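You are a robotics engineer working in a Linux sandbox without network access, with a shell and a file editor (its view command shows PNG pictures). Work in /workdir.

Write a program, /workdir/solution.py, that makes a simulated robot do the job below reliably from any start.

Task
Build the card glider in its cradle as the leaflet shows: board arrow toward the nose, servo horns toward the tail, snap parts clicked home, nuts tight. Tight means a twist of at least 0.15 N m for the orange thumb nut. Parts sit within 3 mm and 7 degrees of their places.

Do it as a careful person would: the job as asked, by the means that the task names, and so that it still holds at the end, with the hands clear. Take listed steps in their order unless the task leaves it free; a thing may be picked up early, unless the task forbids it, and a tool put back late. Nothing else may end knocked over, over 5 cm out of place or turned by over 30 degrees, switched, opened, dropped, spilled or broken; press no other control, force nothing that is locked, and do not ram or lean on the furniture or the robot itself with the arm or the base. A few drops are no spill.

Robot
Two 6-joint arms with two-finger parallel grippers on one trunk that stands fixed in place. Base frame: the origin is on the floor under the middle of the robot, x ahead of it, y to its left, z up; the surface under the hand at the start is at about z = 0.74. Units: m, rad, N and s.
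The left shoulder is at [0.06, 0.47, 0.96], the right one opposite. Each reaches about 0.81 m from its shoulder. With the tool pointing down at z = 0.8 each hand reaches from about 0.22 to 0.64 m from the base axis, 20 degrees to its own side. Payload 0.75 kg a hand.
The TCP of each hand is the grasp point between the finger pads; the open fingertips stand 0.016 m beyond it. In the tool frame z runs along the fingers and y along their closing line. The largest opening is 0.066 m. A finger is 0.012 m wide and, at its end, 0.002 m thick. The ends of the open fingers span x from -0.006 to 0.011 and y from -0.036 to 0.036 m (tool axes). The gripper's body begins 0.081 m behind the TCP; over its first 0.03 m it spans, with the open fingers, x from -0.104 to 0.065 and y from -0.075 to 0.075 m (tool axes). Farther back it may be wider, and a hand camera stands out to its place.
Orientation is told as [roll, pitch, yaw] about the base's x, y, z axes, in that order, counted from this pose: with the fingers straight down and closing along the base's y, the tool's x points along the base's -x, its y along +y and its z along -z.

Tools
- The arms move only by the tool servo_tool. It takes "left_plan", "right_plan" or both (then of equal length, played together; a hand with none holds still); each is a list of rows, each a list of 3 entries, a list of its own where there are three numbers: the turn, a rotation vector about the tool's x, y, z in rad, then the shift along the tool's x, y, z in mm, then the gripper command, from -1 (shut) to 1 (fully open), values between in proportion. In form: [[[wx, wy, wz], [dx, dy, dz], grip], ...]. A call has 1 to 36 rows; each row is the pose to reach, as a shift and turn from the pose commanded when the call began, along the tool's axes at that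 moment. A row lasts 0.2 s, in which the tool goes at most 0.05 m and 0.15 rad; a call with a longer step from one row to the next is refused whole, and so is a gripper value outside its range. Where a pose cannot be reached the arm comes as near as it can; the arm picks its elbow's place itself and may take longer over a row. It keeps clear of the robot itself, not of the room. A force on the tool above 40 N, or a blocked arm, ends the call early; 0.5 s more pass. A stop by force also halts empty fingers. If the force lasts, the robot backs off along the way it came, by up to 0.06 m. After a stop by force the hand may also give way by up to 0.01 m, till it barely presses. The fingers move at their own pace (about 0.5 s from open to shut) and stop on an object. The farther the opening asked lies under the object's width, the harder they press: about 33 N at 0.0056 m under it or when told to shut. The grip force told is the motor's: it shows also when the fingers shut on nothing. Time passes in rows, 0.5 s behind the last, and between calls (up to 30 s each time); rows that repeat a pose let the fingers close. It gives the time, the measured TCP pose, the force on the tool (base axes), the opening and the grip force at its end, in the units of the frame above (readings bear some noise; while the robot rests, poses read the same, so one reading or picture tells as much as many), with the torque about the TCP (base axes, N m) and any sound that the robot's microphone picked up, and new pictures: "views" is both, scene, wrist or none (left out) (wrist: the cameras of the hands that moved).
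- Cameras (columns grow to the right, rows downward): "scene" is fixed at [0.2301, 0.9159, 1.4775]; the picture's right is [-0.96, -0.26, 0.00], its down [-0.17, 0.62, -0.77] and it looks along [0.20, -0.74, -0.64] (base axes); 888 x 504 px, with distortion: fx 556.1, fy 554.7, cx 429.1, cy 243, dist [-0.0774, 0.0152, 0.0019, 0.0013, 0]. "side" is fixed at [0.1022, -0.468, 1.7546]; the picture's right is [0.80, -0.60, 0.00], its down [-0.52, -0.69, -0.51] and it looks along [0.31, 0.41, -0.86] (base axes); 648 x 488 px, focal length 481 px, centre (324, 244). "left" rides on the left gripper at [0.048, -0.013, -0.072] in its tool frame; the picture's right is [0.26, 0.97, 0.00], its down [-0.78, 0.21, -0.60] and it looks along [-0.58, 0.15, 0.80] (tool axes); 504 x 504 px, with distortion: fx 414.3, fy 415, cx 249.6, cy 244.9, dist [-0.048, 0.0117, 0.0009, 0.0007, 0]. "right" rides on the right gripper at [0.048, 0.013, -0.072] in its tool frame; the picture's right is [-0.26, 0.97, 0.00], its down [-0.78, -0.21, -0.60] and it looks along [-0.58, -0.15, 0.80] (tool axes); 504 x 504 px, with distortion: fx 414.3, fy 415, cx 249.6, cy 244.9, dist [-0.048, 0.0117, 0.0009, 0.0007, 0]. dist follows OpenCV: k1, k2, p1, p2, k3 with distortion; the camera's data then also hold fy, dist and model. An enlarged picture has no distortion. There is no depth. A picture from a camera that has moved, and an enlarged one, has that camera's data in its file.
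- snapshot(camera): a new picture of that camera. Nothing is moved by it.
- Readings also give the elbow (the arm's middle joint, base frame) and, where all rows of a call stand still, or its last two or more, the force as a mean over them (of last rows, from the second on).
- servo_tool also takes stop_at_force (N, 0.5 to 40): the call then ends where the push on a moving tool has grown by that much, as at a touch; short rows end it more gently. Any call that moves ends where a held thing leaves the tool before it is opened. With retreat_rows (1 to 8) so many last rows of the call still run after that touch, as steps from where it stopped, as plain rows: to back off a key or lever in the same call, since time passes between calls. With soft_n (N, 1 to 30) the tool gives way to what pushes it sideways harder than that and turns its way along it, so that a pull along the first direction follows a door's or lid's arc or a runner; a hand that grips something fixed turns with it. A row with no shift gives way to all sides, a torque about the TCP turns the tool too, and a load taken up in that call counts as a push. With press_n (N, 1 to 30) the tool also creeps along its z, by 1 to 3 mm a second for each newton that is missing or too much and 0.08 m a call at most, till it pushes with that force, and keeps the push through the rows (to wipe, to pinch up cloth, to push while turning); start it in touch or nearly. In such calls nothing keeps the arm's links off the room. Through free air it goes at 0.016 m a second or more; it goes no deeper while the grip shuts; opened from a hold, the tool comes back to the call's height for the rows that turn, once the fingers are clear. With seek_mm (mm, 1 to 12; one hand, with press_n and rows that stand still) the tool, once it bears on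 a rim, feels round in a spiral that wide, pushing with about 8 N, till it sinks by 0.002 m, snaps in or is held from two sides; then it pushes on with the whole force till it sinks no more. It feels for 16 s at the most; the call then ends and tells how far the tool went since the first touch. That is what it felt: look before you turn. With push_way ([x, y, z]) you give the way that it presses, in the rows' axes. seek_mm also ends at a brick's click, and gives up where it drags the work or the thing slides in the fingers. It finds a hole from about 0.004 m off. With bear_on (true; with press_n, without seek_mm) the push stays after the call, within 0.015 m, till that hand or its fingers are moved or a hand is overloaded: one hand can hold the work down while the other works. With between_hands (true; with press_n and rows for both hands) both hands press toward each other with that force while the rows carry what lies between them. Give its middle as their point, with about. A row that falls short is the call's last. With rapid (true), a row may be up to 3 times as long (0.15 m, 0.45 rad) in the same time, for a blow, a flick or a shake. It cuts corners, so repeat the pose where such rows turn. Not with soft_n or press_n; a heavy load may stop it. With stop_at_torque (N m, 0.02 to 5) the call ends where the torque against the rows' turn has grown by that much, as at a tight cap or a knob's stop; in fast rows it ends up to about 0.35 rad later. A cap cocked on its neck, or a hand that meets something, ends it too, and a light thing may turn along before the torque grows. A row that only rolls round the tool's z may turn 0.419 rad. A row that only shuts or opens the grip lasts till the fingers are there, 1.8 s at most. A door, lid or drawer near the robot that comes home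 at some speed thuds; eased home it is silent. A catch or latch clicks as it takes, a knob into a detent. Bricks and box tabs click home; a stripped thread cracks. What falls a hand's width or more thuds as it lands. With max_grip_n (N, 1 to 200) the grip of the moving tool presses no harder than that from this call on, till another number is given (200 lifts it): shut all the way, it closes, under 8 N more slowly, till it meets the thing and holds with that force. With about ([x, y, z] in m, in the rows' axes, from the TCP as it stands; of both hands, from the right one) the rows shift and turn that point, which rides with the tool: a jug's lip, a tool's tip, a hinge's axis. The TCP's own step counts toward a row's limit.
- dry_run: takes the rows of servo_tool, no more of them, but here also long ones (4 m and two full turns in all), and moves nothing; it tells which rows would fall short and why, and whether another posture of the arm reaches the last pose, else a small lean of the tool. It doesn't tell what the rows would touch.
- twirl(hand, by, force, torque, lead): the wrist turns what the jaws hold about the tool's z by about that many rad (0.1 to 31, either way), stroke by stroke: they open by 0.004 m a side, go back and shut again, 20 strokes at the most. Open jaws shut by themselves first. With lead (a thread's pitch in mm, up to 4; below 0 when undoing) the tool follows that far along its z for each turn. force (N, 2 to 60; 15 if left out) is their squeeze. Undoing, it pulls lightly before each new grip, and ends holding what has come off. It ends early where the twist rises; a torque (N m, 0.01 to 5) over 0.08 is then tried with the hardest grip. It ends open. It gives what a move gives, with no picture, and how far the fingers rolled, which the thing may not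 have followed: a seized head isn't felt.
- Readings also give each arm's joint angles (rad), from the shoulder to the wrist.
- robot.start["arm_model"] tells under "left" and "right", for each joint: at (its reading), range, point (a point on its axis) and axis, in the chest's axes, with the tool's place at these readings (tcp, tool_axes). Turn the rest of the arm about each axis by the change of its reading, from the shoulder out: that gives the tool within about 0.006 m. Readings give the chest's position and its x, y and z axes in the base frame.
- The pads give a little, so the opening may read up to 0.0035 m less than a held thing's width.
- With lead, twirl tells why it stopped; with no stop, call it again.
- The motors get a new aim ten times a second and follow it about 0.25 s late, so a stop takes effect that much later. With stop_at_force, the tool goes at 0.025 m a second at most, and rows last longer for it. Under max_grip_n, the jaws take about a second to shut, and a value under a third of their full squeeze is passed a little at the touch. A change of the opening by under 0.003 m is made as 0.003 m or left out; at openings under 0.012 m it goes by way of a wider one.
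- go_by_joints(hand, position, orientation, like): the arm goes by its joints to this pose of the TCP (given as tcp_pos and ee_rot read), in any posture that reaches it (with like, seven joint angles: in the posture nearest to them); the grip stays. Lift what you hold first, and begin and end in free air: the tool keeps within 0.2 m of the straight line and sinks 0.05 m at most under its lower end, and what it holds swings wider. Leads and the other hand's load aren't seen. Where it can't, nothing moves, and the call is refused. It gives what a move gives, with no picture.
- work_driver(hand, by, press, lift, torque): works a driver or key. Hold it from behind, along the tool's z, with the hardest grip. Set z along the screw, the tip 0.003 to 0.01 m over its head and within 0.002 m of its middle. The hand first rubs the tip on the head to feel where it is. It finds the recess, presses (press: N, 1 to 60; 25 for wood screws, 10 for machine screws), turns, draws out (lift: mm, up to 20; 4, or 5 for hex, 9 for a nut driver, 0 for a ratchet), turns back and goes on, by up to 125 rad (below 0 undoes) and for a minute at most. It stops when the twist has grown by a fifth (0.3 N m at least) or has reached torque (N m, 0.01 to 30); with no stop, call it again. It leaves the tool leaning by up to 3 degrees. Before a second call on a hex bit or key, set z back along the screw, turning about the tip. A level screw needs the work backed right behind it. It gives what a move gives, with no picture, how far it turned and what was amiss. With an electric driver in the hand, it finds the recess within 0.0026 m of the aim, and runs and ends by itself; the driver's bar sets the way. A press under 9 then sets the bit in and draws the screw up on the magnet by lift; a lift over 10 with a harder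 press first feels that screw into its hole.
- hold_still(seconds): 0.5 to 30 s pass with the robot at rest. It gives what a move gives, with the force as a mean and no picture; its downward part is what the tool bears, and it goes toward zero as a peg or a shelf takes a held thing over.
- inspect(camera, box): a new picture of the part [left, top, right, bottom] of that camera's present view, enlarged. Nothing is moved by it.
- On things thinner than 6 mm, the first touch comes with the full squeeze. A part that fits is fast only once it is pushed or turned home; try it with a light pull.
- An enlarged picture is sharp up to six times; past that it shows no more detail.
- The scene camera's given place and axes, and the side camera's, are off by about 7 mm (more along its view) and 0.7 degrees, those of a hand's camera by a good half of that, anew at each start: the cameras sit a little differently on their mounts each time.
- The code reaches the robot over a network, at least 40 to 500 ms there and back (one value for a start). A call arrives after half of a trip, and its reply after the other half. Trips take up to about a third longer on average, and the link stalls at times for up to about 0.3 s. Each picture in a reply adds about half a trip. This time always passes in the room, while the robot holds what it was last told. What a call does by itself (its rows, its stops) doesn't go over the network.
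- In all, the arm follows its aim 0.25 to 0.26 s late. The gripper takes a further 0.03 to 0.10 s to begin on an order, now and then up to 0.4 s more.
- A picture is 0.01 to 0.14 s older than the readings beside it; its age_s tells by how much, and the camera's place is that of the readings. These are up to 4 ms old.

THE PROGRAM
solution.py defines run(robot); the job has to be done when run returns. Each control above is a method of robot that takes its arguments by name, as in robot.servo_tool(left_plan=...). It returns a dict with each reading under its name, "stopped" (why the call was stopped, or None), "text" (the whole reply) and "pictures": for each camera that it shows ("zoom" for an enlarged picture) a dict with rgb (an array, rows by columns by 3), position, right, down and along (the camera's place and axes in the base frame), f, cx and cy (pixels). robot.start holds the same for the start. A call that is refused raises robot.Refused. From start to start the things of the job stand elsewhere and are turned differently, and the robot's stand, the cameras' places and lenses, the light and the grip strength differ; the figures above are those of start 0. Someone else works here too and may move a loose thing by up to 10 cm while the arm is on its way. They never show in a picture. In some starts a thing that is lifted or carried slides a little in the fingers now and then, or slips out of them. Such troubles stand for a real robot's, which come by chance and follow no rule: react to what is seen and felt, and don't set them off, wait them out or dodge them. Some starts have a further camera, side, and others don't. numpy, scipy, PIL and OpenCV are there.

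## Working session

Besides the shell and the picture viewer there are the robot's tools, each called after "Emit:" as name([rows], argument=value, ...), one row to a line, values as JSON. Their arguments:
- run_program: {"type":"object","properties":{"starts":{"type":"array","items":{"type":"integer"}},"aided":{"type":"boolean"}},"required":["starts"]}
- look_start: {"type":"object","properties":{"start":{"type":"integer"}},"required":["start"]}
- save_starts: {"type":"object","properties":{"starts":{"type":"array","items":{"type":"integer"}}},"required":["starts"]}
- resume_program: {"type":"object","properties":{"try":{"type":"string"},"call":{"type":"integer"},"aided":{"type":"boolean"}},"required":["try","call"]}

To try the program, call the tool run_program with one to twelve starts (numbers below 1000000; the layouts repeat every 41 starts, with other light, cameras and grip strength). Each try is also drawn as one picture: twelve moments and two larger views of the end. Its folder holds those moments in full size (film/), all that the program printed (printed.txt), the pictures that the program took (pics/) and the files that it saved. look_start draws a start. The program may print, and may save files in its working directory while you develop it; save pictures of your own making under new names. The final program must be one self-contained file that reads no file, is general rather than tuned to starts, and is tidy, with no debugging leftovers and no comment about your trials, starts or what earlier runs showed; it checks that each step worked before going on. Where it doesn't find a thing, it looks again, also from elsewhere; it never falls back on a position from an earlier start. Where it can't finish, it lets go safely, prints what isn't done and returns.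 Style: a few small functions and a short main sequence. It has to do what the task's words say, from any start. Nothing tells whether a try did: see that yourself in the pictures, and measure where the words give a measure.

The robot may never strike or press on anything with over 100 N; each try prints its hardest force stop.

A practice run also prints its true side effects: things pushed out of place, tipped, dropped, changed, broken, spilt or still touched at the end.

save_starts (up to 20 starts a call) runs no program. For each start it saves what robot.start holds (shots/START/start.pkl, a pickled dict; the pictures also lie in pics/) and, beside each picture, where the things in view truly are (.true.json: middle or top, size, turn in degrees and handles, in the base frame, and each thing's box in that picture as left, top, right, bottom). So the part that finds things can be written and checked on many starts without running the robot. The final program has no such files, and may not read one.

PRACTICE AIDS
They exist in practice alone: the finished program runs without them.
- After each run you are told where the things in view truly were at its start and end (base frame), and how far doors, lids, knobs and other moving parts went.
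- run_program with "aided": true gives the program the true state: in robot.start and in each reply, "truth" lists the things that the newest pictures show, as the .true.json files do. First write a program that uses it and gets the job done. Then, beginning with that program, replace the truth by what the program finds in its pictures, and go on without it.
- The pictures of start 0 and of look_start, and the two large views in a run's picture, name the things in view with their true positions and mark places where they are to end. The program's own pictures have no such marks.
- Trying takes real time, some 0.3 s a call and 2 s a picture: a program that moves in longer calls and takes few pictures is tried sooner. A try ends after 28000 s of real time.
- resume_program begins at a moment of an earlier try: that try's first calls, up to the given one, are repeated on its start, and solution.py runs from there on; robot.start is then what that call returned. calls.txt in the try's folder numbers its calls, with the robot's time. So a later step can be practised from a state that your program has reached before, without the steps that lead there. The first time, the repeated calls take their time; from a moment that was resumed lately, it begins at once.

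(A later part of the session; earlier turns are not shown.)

```bash
cd /workdir; cat src/05* src/06*
```

```text
# ---------------------------------------------------------------- the arms

UPPER_ARM, FOREARM, HAND, ELBOW_OFFSET = 305.9, 300.0, 199.7, 0.1974
DOWN = spin(y=np.pi)
JOINT_LOW = np.array([-2.6, -1.6, 0.65, -1.7, 0.35, -2.95])
JOINT_HIGH = np.array([2.6, 1.205, 2.85, 1.7, 2.1, 2.95])
# How far (rad) friction keeps each joint behind its aim, and how far the weight of each link bends it.
FRICTION = np.array([2.5, 14, 6, 3, 3, 3]) / 1000
SAG = np.array([[0, 20, 0, 0, 0, 0], [0, 5, 9.5, 0, 0, 0], [0, 0, 3, 0, 3, 0]]) / 1000
STIFFNESS = np.array([75, 265, 227, 30, 100, 10]) * 1000.0
# Spread of an arm's errors: joint offsets, sag under gravity, and the seat of its camera.
ARM_ERRORS = np.r_[np.array([1.5, 1, 1, 3.5, 1.5, 3.5, 0.4, 0.4, 0.5, 0.5]) * DEG, 2.5, 2.5, 5, np.full(3, 0.4 * DEG)]


def forward(shoulder, joints):
    heading, lift, elbow, twist, pitch, roll = joints
    return (pose(shoulder) @ spin(z=heading) @ spin(y=lift + ELBOW_OFFSET) @ shift(z=UPPER_ARM)
            @ spin(y=elbow - ELBOW_OFFSET) @ spin(z=twist) @ shift(z=FOREARM) @ spin(y=pitch)
            @ spin(z=roll) @ shift(z=HAND))


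def inverse(shoulder, tools):
    """Joint angles (elbow up, wrist bent down) for tool poses; a far pose leaves the elbow straight."""
    x, y, z = (tools[..., :3, 3] - HAND * tools[..., :3, 2] - shoulder).T
    heading = np.arctan2(y, x)
    bend = np.arccos(np.minimum((x * x + y * y + z * z - UPPER_ARM ** 2 - FOREARM ** 2) / (2 * UPPER_ARM * FOREARM), 1))
    lean = np.arctan2(np.hypot(x, y), z) - np.arctan2(FOREARM * np.sin(bend), UPPER_ARM + FOREARM * np.cos(bend))
    a, b, c = (tools[..., row, :3].T for row in range(3))
    a, b = np.cos(heading) * a + np.sin(heading) * b, np.cos(heading) * b - np.sin(heading) * a
    a, c = np.cos(lean + bend) * a - np.sin(lean + bend) * c, np.sin(lean + bend) * a + np.cos(lean + bend) * c
    return np.array([heading, lean - ELBOW_OFFSET, bend + ELBOW_OFFSET, np.arctan2(b[2], a[2]),
                     np.arctan2(np.hypot(a[2], b[2]), c[2]), np.arctan2(c[1], -c[0])]).T


def leverage(joints):
    """How far upper arm, forearm and hand stand out sideways, as shares of their lengths."""
    _, lift, elbow, _, pitch, _ = joints.T
    return np.sin([lift + ELBOW_OFFSET, lift + elbow, lift + elbow + pitch])


def idle_aim(joints):
    """The aims at which the motors just bear the arm's weight at these angles."""
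    return joints - leverage(joints) @ SAG


class Calibration:
    """A Kalman filter over the cradle's place (x, y, heading) and the errors of both arms."""

    def __init__(self):
        self.state = np.r_[450.0, 0.0, -np.pi / 2, np.zeros(2 * len(ARM_ERRORS))]
        self.spread = np.diag(np.r_[80, 80, 5 * DEG, ARM_ERRORS, ARM_ERRORS] ** 2)

    def cradle(self):
        return shift(*self.state[:2], TABLE_Z) @ spin(z=self.state[2])

    def slopes(self, predict):
        """How the pose that predict() gives moves with each number of the state."""
        state, here, columns = self.state, predict(), []
        for self.state in state + np.eye(len(state)) * 1e-4:
            columns.append(gap(here, predict()) * 1e4)
        self.state = state
        return np.array(columns).T

    def doubt(self, predict):
        slopes = self.slopes(predict)
        return slopes @ self.spread @ slopes.T

    def learn(self, predict, measured, spread):
        """Takes in a measurement of the pose that predict() gives, unless it is far from believable."""
        before = self.state
        for _ in range(3):
            slopes = self.slopes(predict)
            surprise = gap(predict(), measured) + slopes @ (self.state - before)
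            weight = inv(slopes @ self.spread @ slopes.T + spread)
            gain = self.spread @ slopes.T @ weight
            self.state = before + gain @ surprise
        if surprise @ weight @ surprise > 60:
            self.state = before
            return False
        self.spread = self.spread - gain @ slopes @ self.spread
        self.spread = (self.spread + self.spread.T) / 2
        return True


class Arm:
    """One arm. `joints` are as read, `aim` as commanded; poses of the tool are true ones."""

    def __init__(self, robot, side, calibration):
        self.robot, self.side, self.calibration = robot, side, calibration
        self.sign = 1 if side == 'left' else -1
        self.shoulder = np.array([60.0, 470.0 * self.sign, 960.0])
        self.errors = np.arange(len(ARM_ERRORS)) + 3 + len(ARM_ERRORS) * (side == 'right')
        self.read(robot.start)
        camera = robot.start['pictures'][side]
        axes = Rotation.from_matrix(np.array([camera['right'], camera['down'], camera['along']]).T).as_matrix()
        self.seat = inv(forward(self.shoulder, self.joints)) @ pose(1000 * np.array(camera['position']), axes)
        self.held, self.held_width, self.grasp, self.in_hand = None, 0.0, None, None
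        self.grip, self.table_tint, self.parked, self.snapped, self.halted = WIDEST, None, False, False, False
        self.resync()

    def read(self, reply):
        axes = Rotation.from_euler('xyz', reply[self.side + '_ee_rot']).as_matrix()
        self.joints = inverse(self.shoulder, pose(1000 * np.array(reply[self.side + '_tcp_pos']), axes) @ DOWN)
        self.opening, self.lift = 1000 * reply[self.side + '_gripper_width'], reply[self.side + '_force'][2]
        self.torque, self.posture = np.array(reply[self.side + '_ft_torque']), reply[self.side + '_joint angles']
        return reply

    def offsets(self, joints):
        errors, (upper, fore, hand) = self.calibration.state[self.errors], leverage(joints)
        sag = np.array([errors[6] * upper + errors[7] * fore, errors[8] * fore, errors[9] * hand])
        return errors[:6] + sag.T @ np.eye(6)[[1, 2, 4]]

    def tool_at(self, joints):
        return forward(self.shoulder, joints + self.offsets(joints))

    def mount(self):
        return self.seat @ nudge(self.calibration.state[self.errors][10:])

    def camera_at(self, joints):
        return self.tool_at(joints) @ self.mount()

    @property
    def tool(self):
        return self.tool_at(self.joints)

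    def joints_for(self, tool):
        joints = inverse(self.shoulder, tool)
        return joints - self.offsets(joints - self.offsets(joints))

    def strain(self, tools):
        """How awkward poses are for the arm: 0 if easy, infinite if out of its range."""
        joints = self.joints_for(tools)
        slack = np.minimum(joints - JOINT_LOW, JOINT_HIGH - joints)
        strain = 3 * (np.maximum(1 - slack / (0.3, 0.2, 0.45, 0.6, 0.3, 0.3), 0) ** 2).sum(-1)
        return np.where(slack.min(-1) < 0, np.inf, strain)

    def play(self, aims, views='none', **options):
        """One call of the servo through these joint aims."""
        start = forward(self.shoulder, self.aim)
        steps = [gap(start, forward(self.shoulder, aim)) for aim in aims]
        rows = [[step[3:].tolist(), step[:3].tolist(), float(2 * self.grip / WIDEST - 1)] for step in steps]
        reply = self.read(self.robot.servo_tool(**{self.side + '_plan': rows}, views=views, **options))
        self.aim, self.halted = aims[-1], bool(reply['stopped']) or 'as far as the arm can' in reply['text']
        self.snapped |= any(line.startswith('heard') and 'snap' in line for line in reply['text'].splitlines())
        if self.halted:
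            self.resync()
        if self.held and self.opening < self.held_width - 4:
            kind, self.held, self.held_width = self.held.kind, self.held if self.opening > 2 else None, self.opening
            raise Trouble(f'the {kind} slipped in the fingers')
        return reply

    def follow(self, path, pace=1.0):
        """Goes through the joint angles of `path`, aiming ahead of each joint that moves."""
        aims, last = [self.aim], self.joints
        for joints in path:
            moving, lead = abs(joints - last) > 0.0005, np.sign(joints - last) * FRICTION
            start = np.where(moving, idle_aim(last) + lead, aims[-1])
            if norm(joints - last) < 0.15 and norm(start - aims[-1]) > 0.002:
                aims += self.between(aims[-1], start, 1.0)
            aims += self.between(aims[-1], np.where(moving, idle_aim(joints) + lead, start), pace)
            last = joints
        for first in range(1, len(aims), 18):
            self.play(aims[first:first + 18] + aims[-1:] * (first + 18 >= len(aims)))
            if self.halted:
                raise Trouble(f'the {self.side} arm was stopped on its way')

    def between(self, start, end, pace):
        """Joint aims from start to end in steps that one row may take."""
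        count = 1
        while True:
            aims = np.linspace(start, end, count + 1)
            poses = [forward(self.shoulder, aim) for aim in aims]
            worst = max(max(norm(step[:3]) / 46, norm(step[3:]) / 0.14) for step in map(gap, poses, poses[1:])) / pace
            if worst <= 1:
                return list(aims[1:])
            count = max(count + 1, int(count * worst))

    def line(self, goal):
        """Joint angles along the straight way to a tool pose."""
        start = self.tool
        step = gap(start, goal)
        count = int(max(norm(step[:3]) / 25, norm(step[3:]) / 0.1)) + 1
        return [self.joints_for(start @ nudge(step * (i + 1) / count)) for i in range(count)]

    def slopes(self, point):
        """How a point of the tool shifts and how the tool turns with each joint, in the room's axes."""
        here = self.tool
        return np.array([apart(here, self.tool_at(self.joints + step), point) for step in np.eye(6) * 1e-5]).T * 1e5

    def step_for(self, wanted, point):
        """A small joint step: down by the shoulder, sideways by waist and wrist, which stick least."""
        slopes, step = self.slopes(point), np.zeros(6)
        step[1] = wanted[2] / slopes[2, 1]
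        weights, free = np.array([1, 1, 0, 30, 30, 50]), [0, 3, 4, 5]
        rows = slopes[:, free] * weights[:, None]
        step[free] = np.linalg.solve(rows.T @ rows + np.diag(np.array([100, 5, 5, 5]) ** 2),
                                     rows.T @ ((wanted - slopes @ step) * weights))
        return step

    def move(self, aim, pace=0.15, rests=3):
        return self.play(self.between(self.aim, aim, pace) + [aim] * rests)

    def trim(self, goal, point, sink=0.0):
        """Halves the sideways miss of a point of the tool, and lowers it by `sink`."""
        wanted = apart(self.tool, goal, point) / 2
        wanted[2] = -sink
        return self.move(self.aim + self.step_for(wanted, point))

    def press(self, point, force):
        """Bears down with a point of the tool, with about this many newtons, and in no other way."""
        return self.move(idle_aim(self.joints) - self.slopes(point)[2] * (force + 4) / STIFFNESS)

    def wiggle(self, size):
        """Circles with the wrist, ever wider up to `size` rad and back, and rocks about the tool's axis."""
        phase = np.arange(1, 33)[:, None] * np.pi / 4
        width = 0.004 + size * np.minimum(phase / (6 * np.pi), 1)
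        wrist = np.hstack([np.cos(phase), np.sin(phase), np.sin(0.6 * phase)]) * width
        return self.play([*(self.aim + np.pad(wrist, ((0, 0), (3, 0)))), self.aim, self.aim])

    def relax(self):
        """Takes all push off the joints."""
        return self.move(idle_aim(self.joints), 0.4, 1)

    def resync(self):
        """Commands the arm to stay where it is, so that its aim is known again."""
        self.aim = idle_aim(self.joints)
        wanted = forward(self.shoulder, self.aim) @ inv(DOWN)
        self.read(self.robot.go_by_joints(
            hand=self.side, position=(wanted[:3, 3] / 1000).tolist(), like=list(self.posture),
            orientation=Rotation.from_matrix(wanted[:3, :3]).as_euler('xyz').tolist()))

    def set_grip(self, opening, **options):
        self.grip = min(opening, WIDEST)
        return self.play([self.aim] * 2, **options)

    def look(self):
        return Picture(self.play([self.aim], views='wrist')['pictures'][self.side], self)


# ---------------------------------------------------------------- what lies on the bench

# For each kind: how many there are, the colour that gives it away, and the rolls at which it usually lies.
KINDS = {
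    'receiver': (1, 'red', (0,)), 'battery': (1, 'blue', (0,)), 'nose': (1, 'orange', (0,)),
    'fin': (1, 'orange', (97.4, -97.4, 0)), 'nut': (2, 'orange', (0,)), 'boom': (1, 'white', (0, 90, -90)),
    'left wing': (1, 'white', (0,)), 'right wing': (1, 'white', (0,)), 'tailplane': (1, 'white', (0,)),
    'board': (1, 'white', (0,)), 'servo': (4, 'white', (0,)), 'hatch': (1, 'black', (0,))}
SYMMETRY = {'receiver': 2, 'battery': 2, 'hatch': 2, 'nut': 18}
TABLE_AREA = np.array([(190, -580), (850, 700)])


def twins(kind, where):
    """The poses that a part cannot be told apart in."""
    count = SYMMETRY.get(kind, 1)
    return [where @ spin(z=2 * np.pi * i / count) for i in range(count)]


def lying(shape, place, yaw, rest=np.eye(4), floor=TABLE_Z):
    """The pose of a shape on a level floor, with its centre of mass over `place`."""
    where = spin(z=yaw) @ rest @ shift(*-shape.balance)
    return shift(*place[:2], floor - carry(where, shape.corners)[:, 2].min()) @ where


def usual_rests(kind):
    return [spin(x=roll * DEG) for roll in KINDS[kind][2]]


@lru_cache(None)
def all_rests(kind):
    """The turns at which a part lies firmly on a table, upright first."""
    shape, rests = SHAPES[kind], [np.eye(4)]
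    tips = [spin(z=heading * DEG) @ spin(x=12 * DEG) @ spin(z=-heading * DEG) for heading in range(0, 360, 45)]
    for down in np.unique(ConvexHull(shape.corners).equations[:, :3].round(4), axis=0):
        rest = spin(*unit(np.cross(down, (0, 0, -1)) + (1e-6, 0, 0)) * np.arccos(-down[2]))
        if (all(twin[2, :3] @ other[2, :3] < 0.96 for twin in twins(kind, rest) for other in rests)
                and all(shape.poise(tip @ rest) > shape.poise(rest) for tip in tips)):
            rests.append(rest)
    return rests


def level_doubt(shape, where, mm, degrees):
    """A spread along and about the room's axes, through the shape's middle."""
    return doubt(mm, degrees, pose(shape.middle, where[:3, :3].T))


class Part:
    def __init__(self, kind, where, score=1.0):
        self.kind, self.shape, self.where, self.score = kind, SHAPES[kind], where, score

    @property
    def middle(self):
        return carry(self.where, self.shape.middle)


class Bench:
    """The arms and all that is known to be on the table; fitted parts are kept in the cradle's frame."""

    def __init__(self, robot):
        self.robot, self.calibration = robot, Calibration()
        self.arms = [Arm(robot, side, self.calibration) for side in ('left', 'right')]
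        self.loose, self.fitted, self.leaflet, self.cradle_found = [], [], None, False

    @property
    def cradle(self):
        return self.calibration.cradle()

    def fixtures(self):
        return ([(PLATFORM, np.eye(4))] + [(CRADLE, self.cradle)] * self.cradle_found
                + [(LEAFLET, self.leaflet)] * (self.leaflet is not None))

    def missing(self):
        """The kinds of which not all parts are accounted for."""
        known = [part.kind for part in self.loose + self.fitted + [arm.held for arm in self.arms] if part]
        return [kind for kind in KINDS if known.count(kind) < KINDS[kind][0]]

    def things(self, but=None):
        return (self.fixtures() + [(part.shape, self.cradle @ part.where) for part in self.fitted if part is not but]
                + [(part.shape, part.where) for part in self.loose if part is not but])

    def around(self, picture, shape=None, but=None):
        """All that may hide a shape in this picture."""
        arm = picture.arm
        held = [(arm.held.shape, picture.tool @ arm.in_hand)] if arm.held and arm.held is not but else []
        return picture.hand + held + [thing for thing in self.things(but) if thing[0] is not shape]


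def sight_fingers(picture):
    """Learns from the open fingers how the camera sits on the hand."""
    arm = picture.arm
    spread = arm.calibration.doubt(lambda: inv(arm.mount()))
    fit = Fit(picture, picture.fingers, picture.tool, spread, [], (50, 16, 6))
    log('fingers', arm.side, fit.score, fit.count, gap(picture.tool, fit.where))  #D
    seen = inv(picture.where) @ fit.where
    return fit.score > 0.45 and arm.calibration.learn(lambda: inv(arm.mount()), seen, fit.spread + doubt(0.25, 0.2))


def sight_cradle(bench, picture):
    """Finds the cradle in a picture and learns from it; gives its pose as this picture has it, or None."""
    def predict():
        return inv(picture.arm.camera_at(picture.joints)) @ bench.cradle

    spread = bench.calibration.doubt(predict) + doubt(1.0, 0.3)
    others = [thing for thing in bench.around(picture, CRADLE) if thing[0] is not SHAPES['hatch']]
    if np.trace(spread[:3, :3]) < 6 ** 2:
        fit = Fit(picture, CRADLE, bench.cradle, spread, others, (20, 8, 4))
    else:
        guesses = [match(picture, CRADLE, bench.cradle @ spin(z=yaw * DEG), 200, picture.clear) for yaw in range(-12, 13, 4)]
        guesses = [where for _, where in sorted(guesses, key=lambda guess: -guess[0])[:4]]
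        fit = best_fit(Fit(picture, CRADLE, where, doubt((6, 6, 12), 2.5), others, (30, 12, 6, 4)) for where in guesses)
    seen = inv(picture.where) @ fit.where
    log('cradle', picture.arm.side, fit.score, fit.count, gap(bench.cradle, fit.where), 'prior', np.sqrt(np.trace(spread[:3, :3])))  #D
    show(picture, [(CRADLE, fit.where)], others, 'cradle')  #D
    if fit.score < 0.48 or fit.count < 60:
        log('  cradle not taken')  #D
        return None
    bench.cradle_found |= bench.calibration.learn(predict, seen, fit.spread + doubt(0.6, 0.15))
    picture.locate()
    return picture.where @ seen


def sight_leaflet(bench, picture):
    others = bench.around(picture, LEAFLET)
    guesses = [match(picture, LEAFLET, shift(640, 60, TABLE_Z) @ spin(z=yaw * DEG), 200, picture.clear)
               for yaw in range(-15, 16, 5)]
    guesses = [where for _, where in sorted(guesses, key=lambda guess: -guess[0])[:3]]
    fit = best_fit(Fit(picture, LEAFLET, where, doubt((12, 12, 1), (0.3, 0.3, 3)), others, (30, 12, 5)) for where in guesses)
    log('leaflet', fit.score, fit.count, gap(np.eye(4), fit.where))  #D
    show(picture, [(LEAFLET, fit.where)], others, 'leaflet')  #D
    if fit.score > 0.6:
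        bench.leaflet = fit.where


@lru_cache(None)
def key_patch(kind):
    """The middle of what has the kind's telling colour, and about the area that it shows."""
    corners = np.vstack(SHAPES[kind].by_colour[KINDS[kind][1]])
    return (corners.min(0) + corners.max(0)) / 2, ConvexHull(corners).area / 4


def blobs(picture, colour, clear):
    """The patches of a colour on the table: their middles in the picture and their areas in square mm."""
    mask = (picture.likeness[list(TINTS).index(colour)] > 0.5) & clear
    _, _, stats, middles = cv2.connectedComponentsWithStats(mask.astype(np.uint8))
    for middle, pixels in zip(middles[1:], stats[1:, cv2.CC_STAT_AREA]):
        place = picture.on_level(middle, TABLE_Z + 10)
        if pixels > 15 and (TABLE_AREA[0] < place[:2]).all() and (place[:2] < TABLE_AREA[1]).all():
            yield middle, pixels * (norm(place - picture.eye) / picture.focal[0]) ** 2


def best_part(picture, kind, guesses, others, clear, reach=8):
    """The part that the most promising of these guessed poses turn out to show."""
    shape, parts = SHAPES[kind], []
    guesses = sorted((match(picture, shape, where, reach, clear) for where in guesses), key=lambda guess: -guess[0])
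    for score, where in guesses[:3]:
        if score > max(0.3, 0.8 * guesses[0][0]):
            fit = Fit(picture, shape, where, level_doubt(shape, where, (3, 3, 2), (1, 1, 7)), others)
            parts.append(Part(kind, fit.where, np.sqrt(fit.score * match(picture, shape, fit.where, 0, clear)[0])))
    return max(parts, key=lambda part: part.score, default=Part(kind, np.eye(4), 0.0))


def poses_at(picture, kind, pixel):
    """The ways in which a part may lie with its telling colour at this pixel."""
    for rest, yaw in itertools.product(rests_of(kind), range(0, 360 // SYMMETRY.get(kind, 1), 20)):
        where = lying(SHAPES[kind], (0, 0), yaw * DEG, rest)
        key = carry(where, key_patch(kind)[0])
        yield pose(picture.on_level(pixel, key[2]) - key) @ where


def sight_parts(bench, picture):
    """Adds the loose parts that a picture shows."""
    for colour in ('red', 'blue', 'orange', 'white', 'black'):
        sure = [part for part in bench.loose if part.score > 0.65]
        others = [thing for thing in bench.around(picture) if not any(thing[1] is part.where for part in bench.loose if part not in sure)]
        clear = picture.clear & ~picture.covered(others[1:], 4)
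        for pixel, area in blobs(picture, colour, clear):
            kinds = [kind for kind in KINDS if KINDS[kind][1] == colour and 0.25 < area / key_patch(kind)[1] < 2.5
                     and sum(part.kind == kind for part in sure + bench.fitted) < KINDS[kind][0]]
            parts = [best_part(picture, kind, poses_at(picture, kind, pixel), others, clear) for kind in kinds]
            log('  blob', colour, pixel, area, [(part.kind, round(part.score, 2)) for part in parts]) if parts else None  #D
            if parts:
                take_in(bench, max(parts, key=lambda part: part.score))
    show(picture, [(part.shape, part.where) for part in bench.loose], picture.hand + bench.fixtures(), 'parts')  #D


def take_in(bench, new):
    """Keeps a sighted part, unless a surer one lies in its place."""
    rivals = [part for part in bench.loose if clearance([(part.shape, part.where)], carry(new.where, new.shape.points)).min() < -2
              or norm(part.middle - new.middle) < 12]
    if new.score > max([0.5] + [part.score for part in rivals]):
        bench.loose = [part for part in bench.loose if part not in rivals] + [new]
        kin = sorted((part for part in bench.loose if part.kind == new.kind), key=lambda part: -part.score)
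        spare = kin[KINDS[new.kind][0] - sum(part.kind == new.kind for part in bench.fitted):]
        bench.loose = [part for part in bench.loose if part not in spare]
```

```bash
cd /workdir; cat src/07* src/08*
```

```text
# ---------------------------------------------------------------- getting about


def hand_room(things, tool, opening):
    """By how much (mm) the hand stays clear of the things and the table, beyond the room that it should keep."""
    points, margins = hand_points(round(opening))
    points = carry(tool, points)
    return (np.minimum(clearance(things, points), points[:, 2] - TABLE_Z) - margins).min()


def arm_room(things, arm, joints):
    """The same for the hand, the forearm and what is held."""
    tool = arm.tool_at(joints)
    elbow = (pose(arm.shoulder) @ spin(z=joints[0]) @ spin(y=joints[1] + ELBOW_OFFSET) @ shift(z=UPPER_ARM))[:3, 3]
    forearm = np.linspace(elbow, carry(tool, (0, 0, -HAND)), 10)
    rooms = [hand_room(things, tool, arm.opening), clearance(things[1:] or things, forearm).min() - 50]
    if arm.held:
        points = carry(tool @ arm.in_hand, arm.held.shape.points)
        rooms.append(min(clearance(things, points).min(), points[:, 2].min() - TABLE_Z))
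    return min(rooms)


def raised(arm, joints, rise):
    wrist = carry(forward(arm.shoulder, joints), (0, 0, -HAND)) - arm.shoulder
    angle = min(rise / norm(wrist[:2]), joints[1] - JOINT_LOW[1])
    return np.clip(joints + (0, -angle, 0, 0, angle, 0), np.minimum(joints, JOINT_LOW), np.maximum(joints, JOINT_HIGH))


def travel(bench, arm, goal):
    """Lifts the hand as far as needed, swings it over, and lowers it to the goal."""
    for other in bench.arms:
        if other is not arm and not other.parked:
            park(bench, other)
    arm.parked = False
    swing(bench, arm, arm.joints_for(goal))


def swing(bench, arm, end):
    start, things = arm.joints, bench.things()
    hub = arm.joints_for(shift(330, 330 * arm.sign, 1000) @ DOWN)
    hub[5] = (start[5] + end[5]) / 2
    least = min(arm_room(things, arm, start), arm_room(things, arm, end))
    for by_hub, rise in [(False, 0), (False, 35), (False, 70), (False, 120), (True, 40), (True, 120), (False, 220), (True, 220)]:
        path = [start, raised(arm, start, rise), *[hub] * by_hub, raised(arm, end, rise), end]
        wanted = [min(least - 2, 5), *[min(20, least + rise / 2 + 10 * (norm(end - start) > 0.3) - 2)] * (1 + by_hub), min(least - 2, 5)]
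        if all(arm_room(things, arm, joints) > room for a, b, room in zip(path, path[1:], wanted)
               for joints in np.linspace(a, b, int(abs((b - a) * (20, 20, 20, 8, 8, 5)).max()) + 2)):
            log('swing', arm.side, by_hub, rise, least)  #D
            arm.follow([b for a, b in zip(path, path[1:]) if norm(b - a) > 0.001] or [end])
            return
    raise Trouble(f'no clear way for the {arm.side} arm')


def park(bench, arm):
    swing(bench, arm, arm.joints_for(shift(300, 520 * arm.sign, 1000) @ DOWN))
    arm.parked = True


def nearest_arm(bench, point):
    return min(bench.arms, key=lambda arm: norm(point - arm.shoulder))


def view(bench, arm, target, distance, side=0.0, roll=0.0, high=0.0):
    """Takes a picture of a point from about this far and from `side` degrees off the arm's own direction,
    with the point `high` degrees above the picture's middle."""
    poses, things = [], bench.things()
    heading = np.arctan2(*(np.array(target) - arm.shoulder)[1::-1])
    for aside, slant, scale in itertools.product((0, 20, -20, 45, -45), (10, 20, 30, 40, 50), (1, 1.25)):
        aimed = pose(target) @ spin(z=heading + (side + aside) * DEG) @ spin(y=-slant * DEG) @ DOWN @ spin(z=(90 + roll) * DEG)
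        tool = aimed @ shift(z=-distance * scale) @ spin(x=-high * DEG) @ inv(arm.mount())
        poses.append((arm.strain(tool) + abs(aside) / 40 + slant / 20 + 6 * (scale - 1), tool))
    for cost, tool in sorted(poses, key=lambda entry: entry[0]):
        if cost < np.inf and arm_room(things, arm, arm.joints_for(tool)) > 30:
            travel(bench, arm, tool)
            return arm.look()
    raise Trouble(f'no view for the {arm.side} arm')


def calibrate(bench, arm):
    """Looks at the cradle from several sides, which tells where it stands and where the arm truly is."""
    seen, knows_camera = 0, False
    for distance, side, roll in [(380, 0, 0), (300, 30, 50), (260, -20, -70), (330, 0, 130), (340, -30, 20), (280, 20, -30)]:
        picture = view(bench, arm, carry(bench.cradle, (-20, 0, 30)), distance, side * arm.sign, roll * arm.sign)
        knows_camera = knows_camera or sight_fingers(picture)
        picture.locate()
        seen += sight_cradle(bench, picture) is not None
        if seen and bench.leaflet is None:
            sight_leaflet(bench, view(bench, arm, (660, 60, 800), 480, 35 * arm.sign))
        if seen == 4 and knows_camera:
            return
    raise Trouble(f'the {arm.side} hand camera does not make out the cradle')


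def survey(bench, arm, side=0.0):
    """Looks over the arm's half of the table for loose parts."""
    for x, y in [(310, 70), (560, 100), (620, 310), (620, 530), (340, 530), (340, 300)]:
        sight_parts(bench, view(bench, arm, (x, (y if arm.sign > 0 else 20 - 0.88 * y), TABLE_Z), 400, side))


# ---------------------------------------------------------------- choosing how to take a part

# The middle between the pads, the axis along which they close, the width there, how far the fingertips reach
# beyond the middle, and whether the hold suits fitting.
WING_HOLDS = [((0, 0, 6), 'x', 60, 3.5, True), ((0, 0, 7.5), 'y', 28, 3, False)]
HOLDS = {
    'board': [((0, 0, 6.5), 'x', 40, 3.5, True), *[((0, y, 6.5), 'x', 40, 3.5, False) for y in (17, -17)],
              *[((x, 0, 7), 'y', 48, 3.5, False) for x in (17.5, -17.5)]],
    'receiver': [((0, 0, 13.5), 'x', 20, 5, True), ((0, 0, 13.5), 'y', 34, 5, True),
                 *[((0, y, 15), 'x', 20, 3.5, False) for y in (12, -12)]],
    'battery': [((0, 0, 14), 'x', 30, 5, True), ((0, 0, 14), 'y', 60, 5, True),
                *[((0, y, 14), 'x', 30, 5, False) for y in (18, -18)]],
    'boom': [((66, 0, 13), 'y', 28, 5, True), *[((x, 0, 13), 'y', 28, 5, False) for x in (20, -35)],
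             *[((x, 0, 11), 'z', 22, 7, False) for x in (11.5, -33, 55)], ((-59.5, 0, 33), 'x', 32, 4, False)],
    'servo': [((2, 0, 25), 'y', 13, 3.5, True), ((2, 0, 15), 'y', 13, 4, False), ((0, 0, 20), 'x', 38, 4, False)],
    'tailplane': [((0, 0, 7.5), 'y', 22, 3, True), ((0, 0, 6), 'x', 44, 3.5, True)],
    'fin': [((0, 0, 8), 'y', 18, 4, True), ((0, 0, 7.5), 'x', 44, 4, True), *[((0, y, 7), 'z', 14, 2.5, False) for y in (6, -6)]],
    'left wing': WING_HOLDS, 'right wing': WING_HOLDS,
    'nut': [((0, 0, 12), 'y', 24, 4, True)],
    'hatch': [((0, 0, 15), 'y', 12, 5, True), ((0, 0, 15), 'x', 44, 5, True)],
    'nose': [((-16, 0, 12), 'y', 56, 5, True), ((0, 0, 8), 'x', 59, 4.5, False)]}
CLOSING = {'x': spin(z=np.pi / 2), 'y': np.eye(4), 'z': spin(x=np.pi / 2)}
STAND_OFF, COST_OF_A_CARRY = 70, 7
# A hand may also come at a part turned or tilted by these angles; the fingers square the part up as they shut.
SKEWS = np.array(list(itertools.product((0, 12, -12, 24, -24), (0, 13, -13)))) * DEG
SKEW_COSTS = SKEWS.any(1) + ((SKEWS / (0.25, 0.2)) ** 2).sum(1)


class Grasp:
    """A way to hold a part: `tool` is the tool's pose in the part's frame, `skewed` are its poses for the SKEWS."""

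    def __init__(self, hold, flip, lean):
        middle, axis, self.width, depth, self.fits = hold
        face = np.pi / 2 * np.round(lean / (91 * DEG))
        hand = spin(y=lean - face) @ spin(z=flip) @ DOWN @ shift(z=depth - 3 * abs(np.sin(2 * lean))) @ inv(TIP)
        self.skewed = shift(*middle) @ CLOSING[axis] @ spin(y=face) @ [spin(z=yaw) @ spin(x=tilt) for yaw, tilt in SKEWS] @ hand
        self.tool, self.spans = self.skewed[0], self.width / np.cos(SKEWS[:, 0]) + abs(np.tan(SKEWS)) @ (22, 10)


@lru_cache(None)
def grasps(kind):
    return list(itertools.starmap(Grasp, itertools.product(HOLDS[kind], (0, np.pi), np.arange(-180, 180, 7.5) * DEG)))


def efforts(arm, tools):
    """The price of each tool pose, from the arm's strain and the lean; the fingers have to close about level."""
    prices, lean = np.full(len(tools), np.inf, np.float32), np.arccos(np.clip(-tools[:, 2, 2], -1, 1)) / DEG
    fair = (lean < 62) & (abs(tools[:, 2, 1]) < 0.27)
    prices[fair] = arm.strain(tools[fair]) + (lean[fair] / 35) ** 2 + (tools[fair, 2, 1] / 0.3) ** 2
    return prices


def squint(arm, tools, target):
    """The price of having a target off the middle of the hand camera's view."""
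    cameras = tools @ arm.mount()
    return 3 * (1 - (unit(target - cameras[:, :3, 3]) * cameras[:, :3, 2]).sum(1))


def crowding(room):
    return np.where(room < -1.5, np.inf, 1.5 * (1 - np.minimum(room, 1)) ** 2)


class Relief:
    """A coarse map of how high things stand on the table, for a first guess at the hand's room."""

    def __init__(self, things):
        heights = np.full((128, 160), TABLE_Z, np.float32)
        for shape, where in things:
            points = carry(where, shape.points)
            np.maximum.at(heights, self.cells(points), points[:, 2])
        self.heights = cv2.dilate(heights, np.ones((3, 3)))

    @staticmethod
    def cells(points):
        return np.clip(points[..., 0] // 10, 0, 127).astype(int), np.clip(points[..., 1] // 10 + 80, 0, 159).astype(int)

    def room(self, tools):
        points = tools[:, :3, :3] @ HAND_BODY.outline[::3].T + tools[:, :3, 3:]
        margins = 0.8 + 0.07 * (TIP[2, 3] - HAND_BODY.corners[:, 2])
        over_table = (tools[:, 2, :3] @ HAND_BODY.corners.T + tools[:, 2, 3:] - TABLE_Z - margins).min(1)
        return np.minimum(over_table, (points[:, 2] - self.heights[self.cells(points.swapaxes(1, 2))]).min(1) - 8)


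class Station:
    """A hand on a part where it takes the part up (with a `skew` number), stands it on the table or seats it."""

    def __init__(self, things, arm, grasp, where, price=0.0, skew=None, seating=False):
        self.things, self.arm, self.grasp, self.where, self.tool = things, arm, grasp, where, where @ grasp.skewed[skew or 0]
        self.above = shift(z=45) @ self.tool if seating else self.tool @ shift(z=-STAND_OFF)
        room, self.opening, needed = -np.inf, WIDEST, 1.0 if skew is None else 2.5
        for side in (needed + 0.6, 4.5, 7) if arm.strain(self.above) < np.inf else ():
            opening = min(grasp.spans[skew or 0] + 2 * side, WIDEST)
            wider = min(self.room(opening), (opening - grasp.spans[skew or 0]) / 2 - needed, 1)
            if wider < max(room, -1.5):
                break
            room, self.opening = wider, opening
        self.cost = price + crowding(room)

    def room(self, opening):
        room = np.inf
        for share in (0, 0.2, 0.5):
            if room > -1.5:
                room = min(room, hand_room(self.things, pose(share * (self.above - self.tool)[:3, 3]) @ self.tool, opening))
        return room


def best_taking(things, arm, grasp, where, prices):
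    """The cheapest station for taking a part up with a grasp, given the prices of its skews."""
    best = None
    for skew in np.argsort(prices):
        if best is None or prices[skew] < best.cost:
            station = Station(things, arm, grasp, where, prices[skew], skew)
            best = station if best is None or station.cost < best.cost else best
    return best


def free_spots(things, part):
    """Poses on free table, at places that lie well apart: upright, resting as now, and about to fall upright."""
    places = np.array(list(itertools.product(range(250, 620, 20), range(-480, 640, 20), [TABLE_Z + 5])))
    room, chosen, spots = clearance(things, places), [], []
    for place in places[np.argsort(-room, kind='stable')[:(room > 28).sum()]]:
        if all(norm(place - other) > 70 for other in chosen):
            chosen.append(place)
    rests = [np.eye(4)]
    if part.where[2, 2] < 0.8:
        rest = max(rests_of(part.kind), key=lambda rest: rest[2, :3] @ part.where[2, :3])
        rests += [rest, spin(*7.5 * DEG * unit(np.cross(rest[2, :3], (0, 0, 1))))]
    for rest, yaw in itertools.product(rests, range(0, 360 // SYMMETRY.get(part.kind, 1), 30)):
        where = lying(part.shape, (0, 0), yaw * DEG, rest)
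        points = carry(where, part.shape.outline)[None] + np.array(chosen)[:, None] * (1, 1, 0)
        room = np.minimum(clearance(things, points.reshape(-1, 3)).reshape(len(chosen), -1), points[..., 0] - 200).min(1)
        spots += [shift(*place[:2]) @ where for place in np.array(chosen)[room > 18]]
    return spots


def best_route(costs, starts, ends):
    """The cheapest series of (taking, pose, hand) from a start to an end, given costs[taking, pose, hand]."""
    to_go, layers = np.where(ends, 0, np.inf).astype(np.float32), []
    while len(layers) < 4 and COST_OF_A_CARRY * (len(layers) + 1) < min([np.inf] + [total.min() for total, _, _ in layers]):
        leaving = costs[0] + to_go[:, None]
        taking = costs[1] + (leaving.min(0) + COST_OF_A_CARRY)
        to_go = taking.min(1)
        layers.append((to_go[:starts], leaving, taking))
    carries = np.argmin([total.min() for total, _, _ in layers]) + 1
    at, route = layers[carries - 1][0].argmin(), []
    for _, leaving, taking in layers[:carries][::-1] if layers[carries - 1][0][at] < np.inf else ():
        hand = taking[at].argmin()
        route.append((1, at, hand))
        at = leaving[:, hand].argmin()
        route.append((0, at, hand))
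    return route


def plan(bench, part, seats=(), spots=(), in_view=None):
    """The stations at which a part is in turn taken and let go on its way to one of the seats, if need be by way
    of spots on the table; without seats, to one of the spots. Empty if there is no way."""
    things, starts, every = bench.things(but=part), twins(part.kind, part.where), grasps(part.kind)
    poses, roles = [*starts, *seats, *spots], np.repeat(['start', 'seat', 'spot'], [len(starts), len(seats), len(spots)])
    hands, skewed = list(itertools.product(bench.arms, every)), np.array([grasp.skewed for grasp in every])
    by_skew = [np.hstack([efforts(arm, where @ skewed.reshape(-1, 4, 4)) for arm in bench.arms]).reshape(len(hands), -1)
               + SKEW_COSTS for where in starts]
    prices = np.array([*np.min(by_skew, 2), *(np.hstack([efforts(arm, where @ skewed[:, 0]) for arm in bench.arms])
                                              for where in poses[len(starts):])])
    for i in np.flatnonzero(roles == 'seat'):
        prices[i] = 2 * prices[i] + np.hstack([squint(arm, poses[i] @ skewed[:, 0], in_view) for arm in bench.arms])
        prices[i, [not grasp.fits for _, grasp in hands]] = np.inf
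    useful = np.flatnonzero((prices < np.inf).sum(0) > 1)
    costs, relief, known = np.array([prices[:, useful]] * 2, np.float32), Relief(things), {}
    costs[0, roles == 'start'], costs[1, roles == 'seat'] = np.inf, np.inf
    for i in np.flatnonzero(roles == 'spot'):
        possible = costs[0, i] < np.inf
        costs[:, i, possible] += crowding(relief.room(poses[i] @ skewed[useful[possible] % len(every), 0]))
    while len(useful):
        route = best_route(costs, len(starts), roles == ('seat' if seats else 'spot'))
        if all(key in known for key in route):
            log('plan', part.kind, costs.shape, len(known)) if DEV.get('verbose') else None  #D
            return [known[key] for key in route]
        for key in set(route) - set(known):
            i, hand = key[1], useful[key[2]]
            known[key] = (best_taking(things, *hands[hand], poses[i], by_skew[i][hand]) if roles[i] == 'start' else
                          Station(things, *hands[hand], poses[i], prices[i, hand], 0 if key[0] else None, roles[i] == 'seat'))
            costs[key] = known[key].cost
    return []


def total_cost(stations):
    return sum(station.cost + COST_OF_A_CARRY / 2 for station in stations) or np.inf


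def plan_to_seat(bench, part, seat, in_view):
    """Goes straight to the seat where that is easy, else by way of the table."""
    direct = plan(bench, part, twins(part.kind, seat), (), in_view)
    if total_cost(direct) < 2 * COST_OF_A_CARRY + 2:
        return direct
    return plan(bench, part, twins(part.kind, seat), free_spots(bench.things(but=part), part), in_view)
```

```bash
cd /workdir; cat src/09*
```

```text
# ---------------------------------------------------------------- taking parts up and putting them down


def sight_again(bench, picture, part, reach, guesses):
    """The best sighting of a loose part near these guessed poses."""
    others = bench.around(picture, but=part)
    clear = picture.clear & (~picture.covered(others[1:], 2) | picture.covered([(part.shape, part.where)], 2))
    found = max((best_part(picture, part.kind, [guess], others, clear, reach) for guess in guesses), key=lambda part: part.score)
    log('again', part.kind, found.score, gap(part.where, found.where))  #D
    show(picture, [(part.shape, found.where)], others, part.kind)  #D
    return found


def renew(bench, part, found, least):
    """Takes over a new sighting of a loose part, or forgets the part if that is too poor."""
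    if found.score < least:
        bench.loose.remove(part)
        raise Trouble(f'the {part.kind} is not where it was')
    part.where = found.where
    return found.score


def inspect(bench, part):
    """Looks at a loose part from near by: which way round it lies, whether it leans, and what lies beside it."""
    picture = view(bench, nearest_arm(bench, part.middle), part.middle, 170 + part.shape.radius, high=10)
    if clearance([(CRADLE, bench.cradle)], part.middle[None])[0] < 60:
        sight_cradle(bench, picture)
    heading = np.arctan2(part.where[1, 0], part.where[0, 0])
    guesses = [lying(part.shape, part.middle, heading + half, rest) for rest in rests_of(part.kind) for half in (0, np.pi)]
    part.score = renew(bench, part, sight_again(bench, picture, part, 20, [part.where, *guesses]), 0.42)
    flat, leaning = (Fit(picture, part.shape, part.where, level_doubt(part.shape, part.where, 3, degrees),
                         bench.around(picture, but=part), (20, 8, 4)) for degrees in (1, 6))
    log('leaning', flat.score, leaning.score, gap(part.where, leaning.where), 'truth', truth_error(part, DEV['truth'] or []))  #D
    if leaning.score > flat.score + 0.05:
        part.where = leaning.where
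    for other in bench.loose:
        if other is not part and norm(other.middle - part.middle) < other.shape.radius + 90:
            found = sight_again(bench, picture, other, 8, [other.where])
            other.where = found.where if found.score > 0.6 else other.where


def sight_held(bench, picture):
    """Measures how the held part sits in the fingers; it may have slid in them."""
    arm, others = picture.arm, bench.around(picture, but=picture.arm.held)
    frame = inv(arm.in_hand) @ TIP
    firm, slid = (Fit(picture, arm.held.shape, picture.tool @ arm.in_hand, doubt(mm, degrees, frame), others, spans)
                  for mm, degrees, spans in [((1, 0.7, 1), 0.7, (16, 8, 4)), ((4, 0.7, 4), (1, 6, 1), (40, 16, 8, 4))])
    fit = slid if slid.score > firm.score + 0.05 else firm
    log('held', arm.held.kind, firm.score, slid.score, fit.count, gap(frame, inv(fit.where) @ picture.tool @ TIP))  #D
    show(picture, [(arm.held.shape, fit.where)], others, 'held')  #D
    if fit.score < 0.3:
        raise Trouble(f'the {arm.held.kind} sits badly in the fingers')
    arm.in_hand = inv(picture.tool) @ fit.where


def close_in(arm, goal):
    """Moves the last bit along the fingers to a grasp, keeping to the line."""
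    for back in (14, 0):
        arm.follow(arm.line(goal @ shift(z=-back)), 0.3)
        for _ in range(4):
            miss = apart(goal @ shift(z=-back), arm.tool, TIP[:3, 3])
            log('   close', miss, DEV['last'][arm.side + '_force'])  #D
            if norm(miss[:2]) < 1.0 and (back or miss[2] < 1.5 or arm.lift > 7):
                break
            arm.trim(goal @ shift(z=-back), TIP[:3, 3], 0 if back else np.clip(miss[2] - 0.5, 0, 3))


def take(bench, part, station):
    """Picks a loose part up, looking at it twice more on the way."""
    arm, grasp, reach = station.arm, station.grasp, inv(part.where) @ station.tool
    arm.grip = WIDEST
    travel(bench, arm, station.above)
    score = renew(bench, part, sight_again(bench, arm.look(), part, 12, [part.where]), 0.33)
    arm.grip = station.opening
    arm.follow(arm.line(part.where @ reach @ shift(z=-28)), 0.5)
    renew(bench, part, sight_again(bench, arm.look(), part, 4, [part.where]), 0.6 * score)
    close_in(arm, part.where @ reach)
    miss = gap(part.where @ reach, arm.tool)
    arm.set_grip(0, max_grip_n=200)
    log('shut', arm.opening, grasp.width, miss)  #D
    if not -4.5 < arm.opening - grasp.width < 1.5:
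        let_go(arm, station.opening)
        raise Trouble(f'the fingers missed the {part.kind}')
    arm.held, arm.held_width, arm.grasp = part, arm.opening, grasp
    arm.in_hand = inv(grasp.tool @ nudge(miss * (1, 0, 1, 0, 1, 0)))
    bench.loose.remove(part)
    arm.follow(arm.line(shift(z=35) @ arm.tool), 0.4)
    sight_held(bench, arm.look())


def let_go(arm, opening, away=(0, 0, 45)):
    arm.held = None
    arm.set_grip(opening)
    arm.follow(arm.line(pose(away) @ arm.tool), 0.4)
    arm.grip = WIDEST


def set_down(bench, station):
    """Stands the held part on the table."""
    arm, part = station.arm, station.arm.held
    goal = station.where @ inv(arm.in_hand)
    travel(bench, arm, shift(z=30) @ goal)
    arm.follow(arm.line(shift(z=4) @ goal), 0.4)
    for _ in range(14):
        height = apart(goal, arm.tool, TIP[:3, 3])[2]
        log('   down', apart(goal, arm.tool, TIP[:3, 3]), DEV['last'][arm.side + '_force'])  #D
        if arm.lift > 7 and height < 4 or height < -4:
            break
        arm.trim(goal, TIP[:3, 3], 2)
    arm.relax()
    part.where = shift(*apart(goal, arm.tool, TIP[:3, 3])[:2]) @ station.where
    bench.loose.append(part)
    let_go(arm, station.opening, (station.above - station.tool)[:3, 3])


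def put_away(bench, arm):
    """Stands the held part on the handiest free spot."""
    things = bench.things()
    spots = np.array(free_spots(things, arm.held))
    tools = spots @ inv(arm.in_hand)
    prices = efforts(arm, tools) + crowding(Relief(things).room(tools)) + norm(tools[:, :3, 3] - arm.tool[:3, 3], axis=1) / 200
    stations = [Station(things, arm, arm.grasp, spots[i], prices[i]) for i in np.argsort(prices)[:12]]
    set_down(bench, min(stations, key=lambda station: station.cost))


# ---------------------------------------------------------------- fitting parts

# The leaflet's order: what goes where, in the frame of the fuselage or of the boom.
STEPS = [
    ('board', 'fuselage', (-4, 0, 33)), ('receiver', 'fuselage', (-54, 0, 24.5)), ('battery', 'fuselage', (48, 0, 24.5)),
    ('boom', 'fuselage', (-170.5, 0, 29)), ('servo', 'fuselage', (-45, 57, 32.2)), ('servo', 'fuselage', (-45, -57, 32.2)),
    ('servo', 'boom', (33.5, 0, 3)), ('servo', 'boom', (-10.5, 0, 3)),
    ('tailplane', 'boom', (-59.5, 0, 22)), ('fin', 'boom', (-59.5, 0, 32)),
    ('left wing', 'fuselage', (18, 58, 43)), ('right wing', 'fuselage', (18, -58, 43)),
    ('nut', 'fuselage', (33, 58, 53)), ('nut', 'fuselage', (33, -58, 53)),
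    ('hatch', 'fuselage', (0, 0, 48)), ('nose', 'fuselage', (115, 0, 29))]
# For each kind: how far above its seat it meets it, at which x of its own, whether it snaps in, and by how much
# it keeps off the fuselage's wall (along x) on its way down.
JOINS = {
    'board': (7.3, 0, True, 0), 'receiver': (6.5, 0, False, 0), 'battery': (6.5, 0, False, 0),
    'boom': (14.3, 69.5, True, -3), 'servo': (19, 0, False, 0), 'tailplane': (22, 0, False, 0), 'fin': (12, 0, True, 0),
    'left wing': (22.3, 15, False, 0), 'right wing': (22.3, 15, False, 0), 'nut': (12.3, 0, False, 0),
    'hatch': (5, 0, True, 0), 'nose': (14.3, -14, True, 3)}
NUT_TRAVEL = 7.0


def base_pose(bench, base):
    return bench.cradle @ next((part.where for part in bench.fitted if part.kind == base), np.eye(4))


def sight_base(bench, picture, base):
    """The pose of the fuselage or the boom as this picture has it."""
    cradle = sight_cradle(bench, picture)
    cradle = bench.cradle if cradle is None else cradle
    if base == 'fuselage':
        return cradle
    boom = next(part for part in bench.fitted if part.kind == 'boom')
    others = bench.around(picture, but=boom)
    fit = Fit(picture, boom.shape, cradle @ boom.where, doubt(1.5, 0.7), others, (20, 8, 4))
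    log('boom', fit.score, fit.count, gap(cradle @ boom.where, fit.where))  #D
    show(picture, [(boom.shape, fit.where)], others, 'boom')  #D
    return fit.where if fit.score > 0.4 else cradle @ boom.where


def sight_seat(bench, arm, base, seat):
    """Where the seat is, from a picture that also tells how the part is held."""
    picture = arm.look()
    target = sight_base(bench, picture, base) @ seat
    sight_held(bench, picture)
    log('OFF', gap(target, picture.tool @ arm.in_hand))  #D
    return target


def lower(arm, goal, point, entry, floor):
    """Lowers the held part to `floor` mm above its seat, feeling about where it bears; gives the height reached."""
    touches, free = 0, 5.2
    for _ in range(50):
        off = apart(goal, arm.tool, point)
        log('   lower', off, 'lead %.0f' % (1000 * (arm.aim - arm.joints)[1]), DEV['last'][arm.side + '_force'])  #D
        if off[2] > entry + 2:
            free = np.clip(arm.lift, free, 7.5)
        bearing, inside = arm.lift > free + 1.3, off[2] < entry - 2.5
        touches += bearing
        if off[2] < floor + 1.2 or touches > 12 or (bearing and inside and off[2] < floor + 3):
            break
        if bearing and touches % 3 == 0:
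            log('   wiggle')  #D
            arm.wiggle(0.001 * touches + 0.002)
        elif bearing:
            arm.trim(goal, point, -1.5 * (arm.lift > free + 3.3))
        elif inside:
            arm.trim(goal, point, np.clip(off[2] - floor, 1.5, 4))
        else:
            steady = norm(off[:2]) < max(0.8, (off[2] - entry - 1) / 2) or off[2] < entry + 1
            arm.trim(goal, point, steady * np.clip((off[2] - entry) / 2, 1.5, 4))
    return off[2]


def snap_home(arm, point):
    """Pushes the part down, harder and harder until it clicks; tells whether it did."""
    for force in (5, 10, 15, 20, 24, 27, 30):
        if arm.snapped or arm.press(point, force)['stopped']:
            break
        log('   push', force, carry(arm.tool, point), DEV['last'][arm.side + '_force'])  #D
    arm.relax()
    return arm.snapped


def put_in(bench, station, base):
    """Brings the held part to its seat, puts it in and lets go; gives its pose on its base."""
    arm, part, seat = station.arm, station.arm.held, inv(base_pose(bench, base)) @ station.where
    (entry, mate, snaps, aside), floor = JOINS[part.kind], NUT_TRAVEL * (part.kind == 'nut')
    travel(bench, arm, shift(z=entry + 25) @ station.where @ shift(x=aside) @ inv(arm.in_hand))
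    for _ in range(3):
        target = sight_seat(bench, arm, base, seat)
        arm.follow(arm.line(target @ shift(aside, 0, entry + 6) @ inv(arm.in_hand)), 0.4)
        target, arm.snapped = sight_seat(bench, arm, base, seat), False
        point = carry(arm.in_hand, (mate, 0, 0))
        checkpoint(bench, 'lined up')  #D
        height = lower(arm, target @ inv(arm.in_hand), point, entry, floor)
        log('HEIGHT', part.kind, height)  #D
        if height < entry - 2 and snap_home(arm, point) if snaps else height < max(floor + 3, entry - 8):
            arm.relax()
            sight_seat(bench, arm, base, seat)  #D
            let_go(arm, station.opening)
            return seat
        sight_seat(bench, arm, base, seat)  #D
        arm.follow(arm.line(target @ shift(0, 0, entry + 4) @ inv(arm.in_hand)), 0.3)
    raise Trouble(f'the {part.kind} does not go into its seat')


def check_seated(bench, arm, part, base, seat):
    """Looks whether a part that was let go lies in its seat; if not, it counts as loose again."""
    picture = arm.look()
    target, others = sight_base(bench, picture, base) @ seat, bench.around(picture)
    part.where = inv(bench.cradle) @ base_pose(bench, base) @ seat
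    resting = target @ shift(z=NUT_TRAVEL * (part.kind == 'nut'))
    home, off = (Fit(picture, part.shape, resting @ shift(z=rise), doubt((0.7, 0.7, mm), degrees), others, spans)
                 for rise, mm, degrees, spans in [(0, 0.7, 1.5, (10, 5)), (6, 6, 4, (40, 16, 8, 5))])
    miss = gap(resting, off.where)
    log('FINAL', part.kind, home.score, off.score, gap(resting, home.where), miss)  #D
    show(picture, [(part.shape, home.where)], others, 'final')  #D
    if not JOINS[part.kind][2] and off.score > home.score + 0.08 and (miss[2] > 2.5 or norm(miss[3:]) > 5 * DEG):
        part.where = off.where
        bench.loose.append(part)
        raise Trouble(f'the {part.kind} is not down in its seat')
    bench.fitted.append(part)
```

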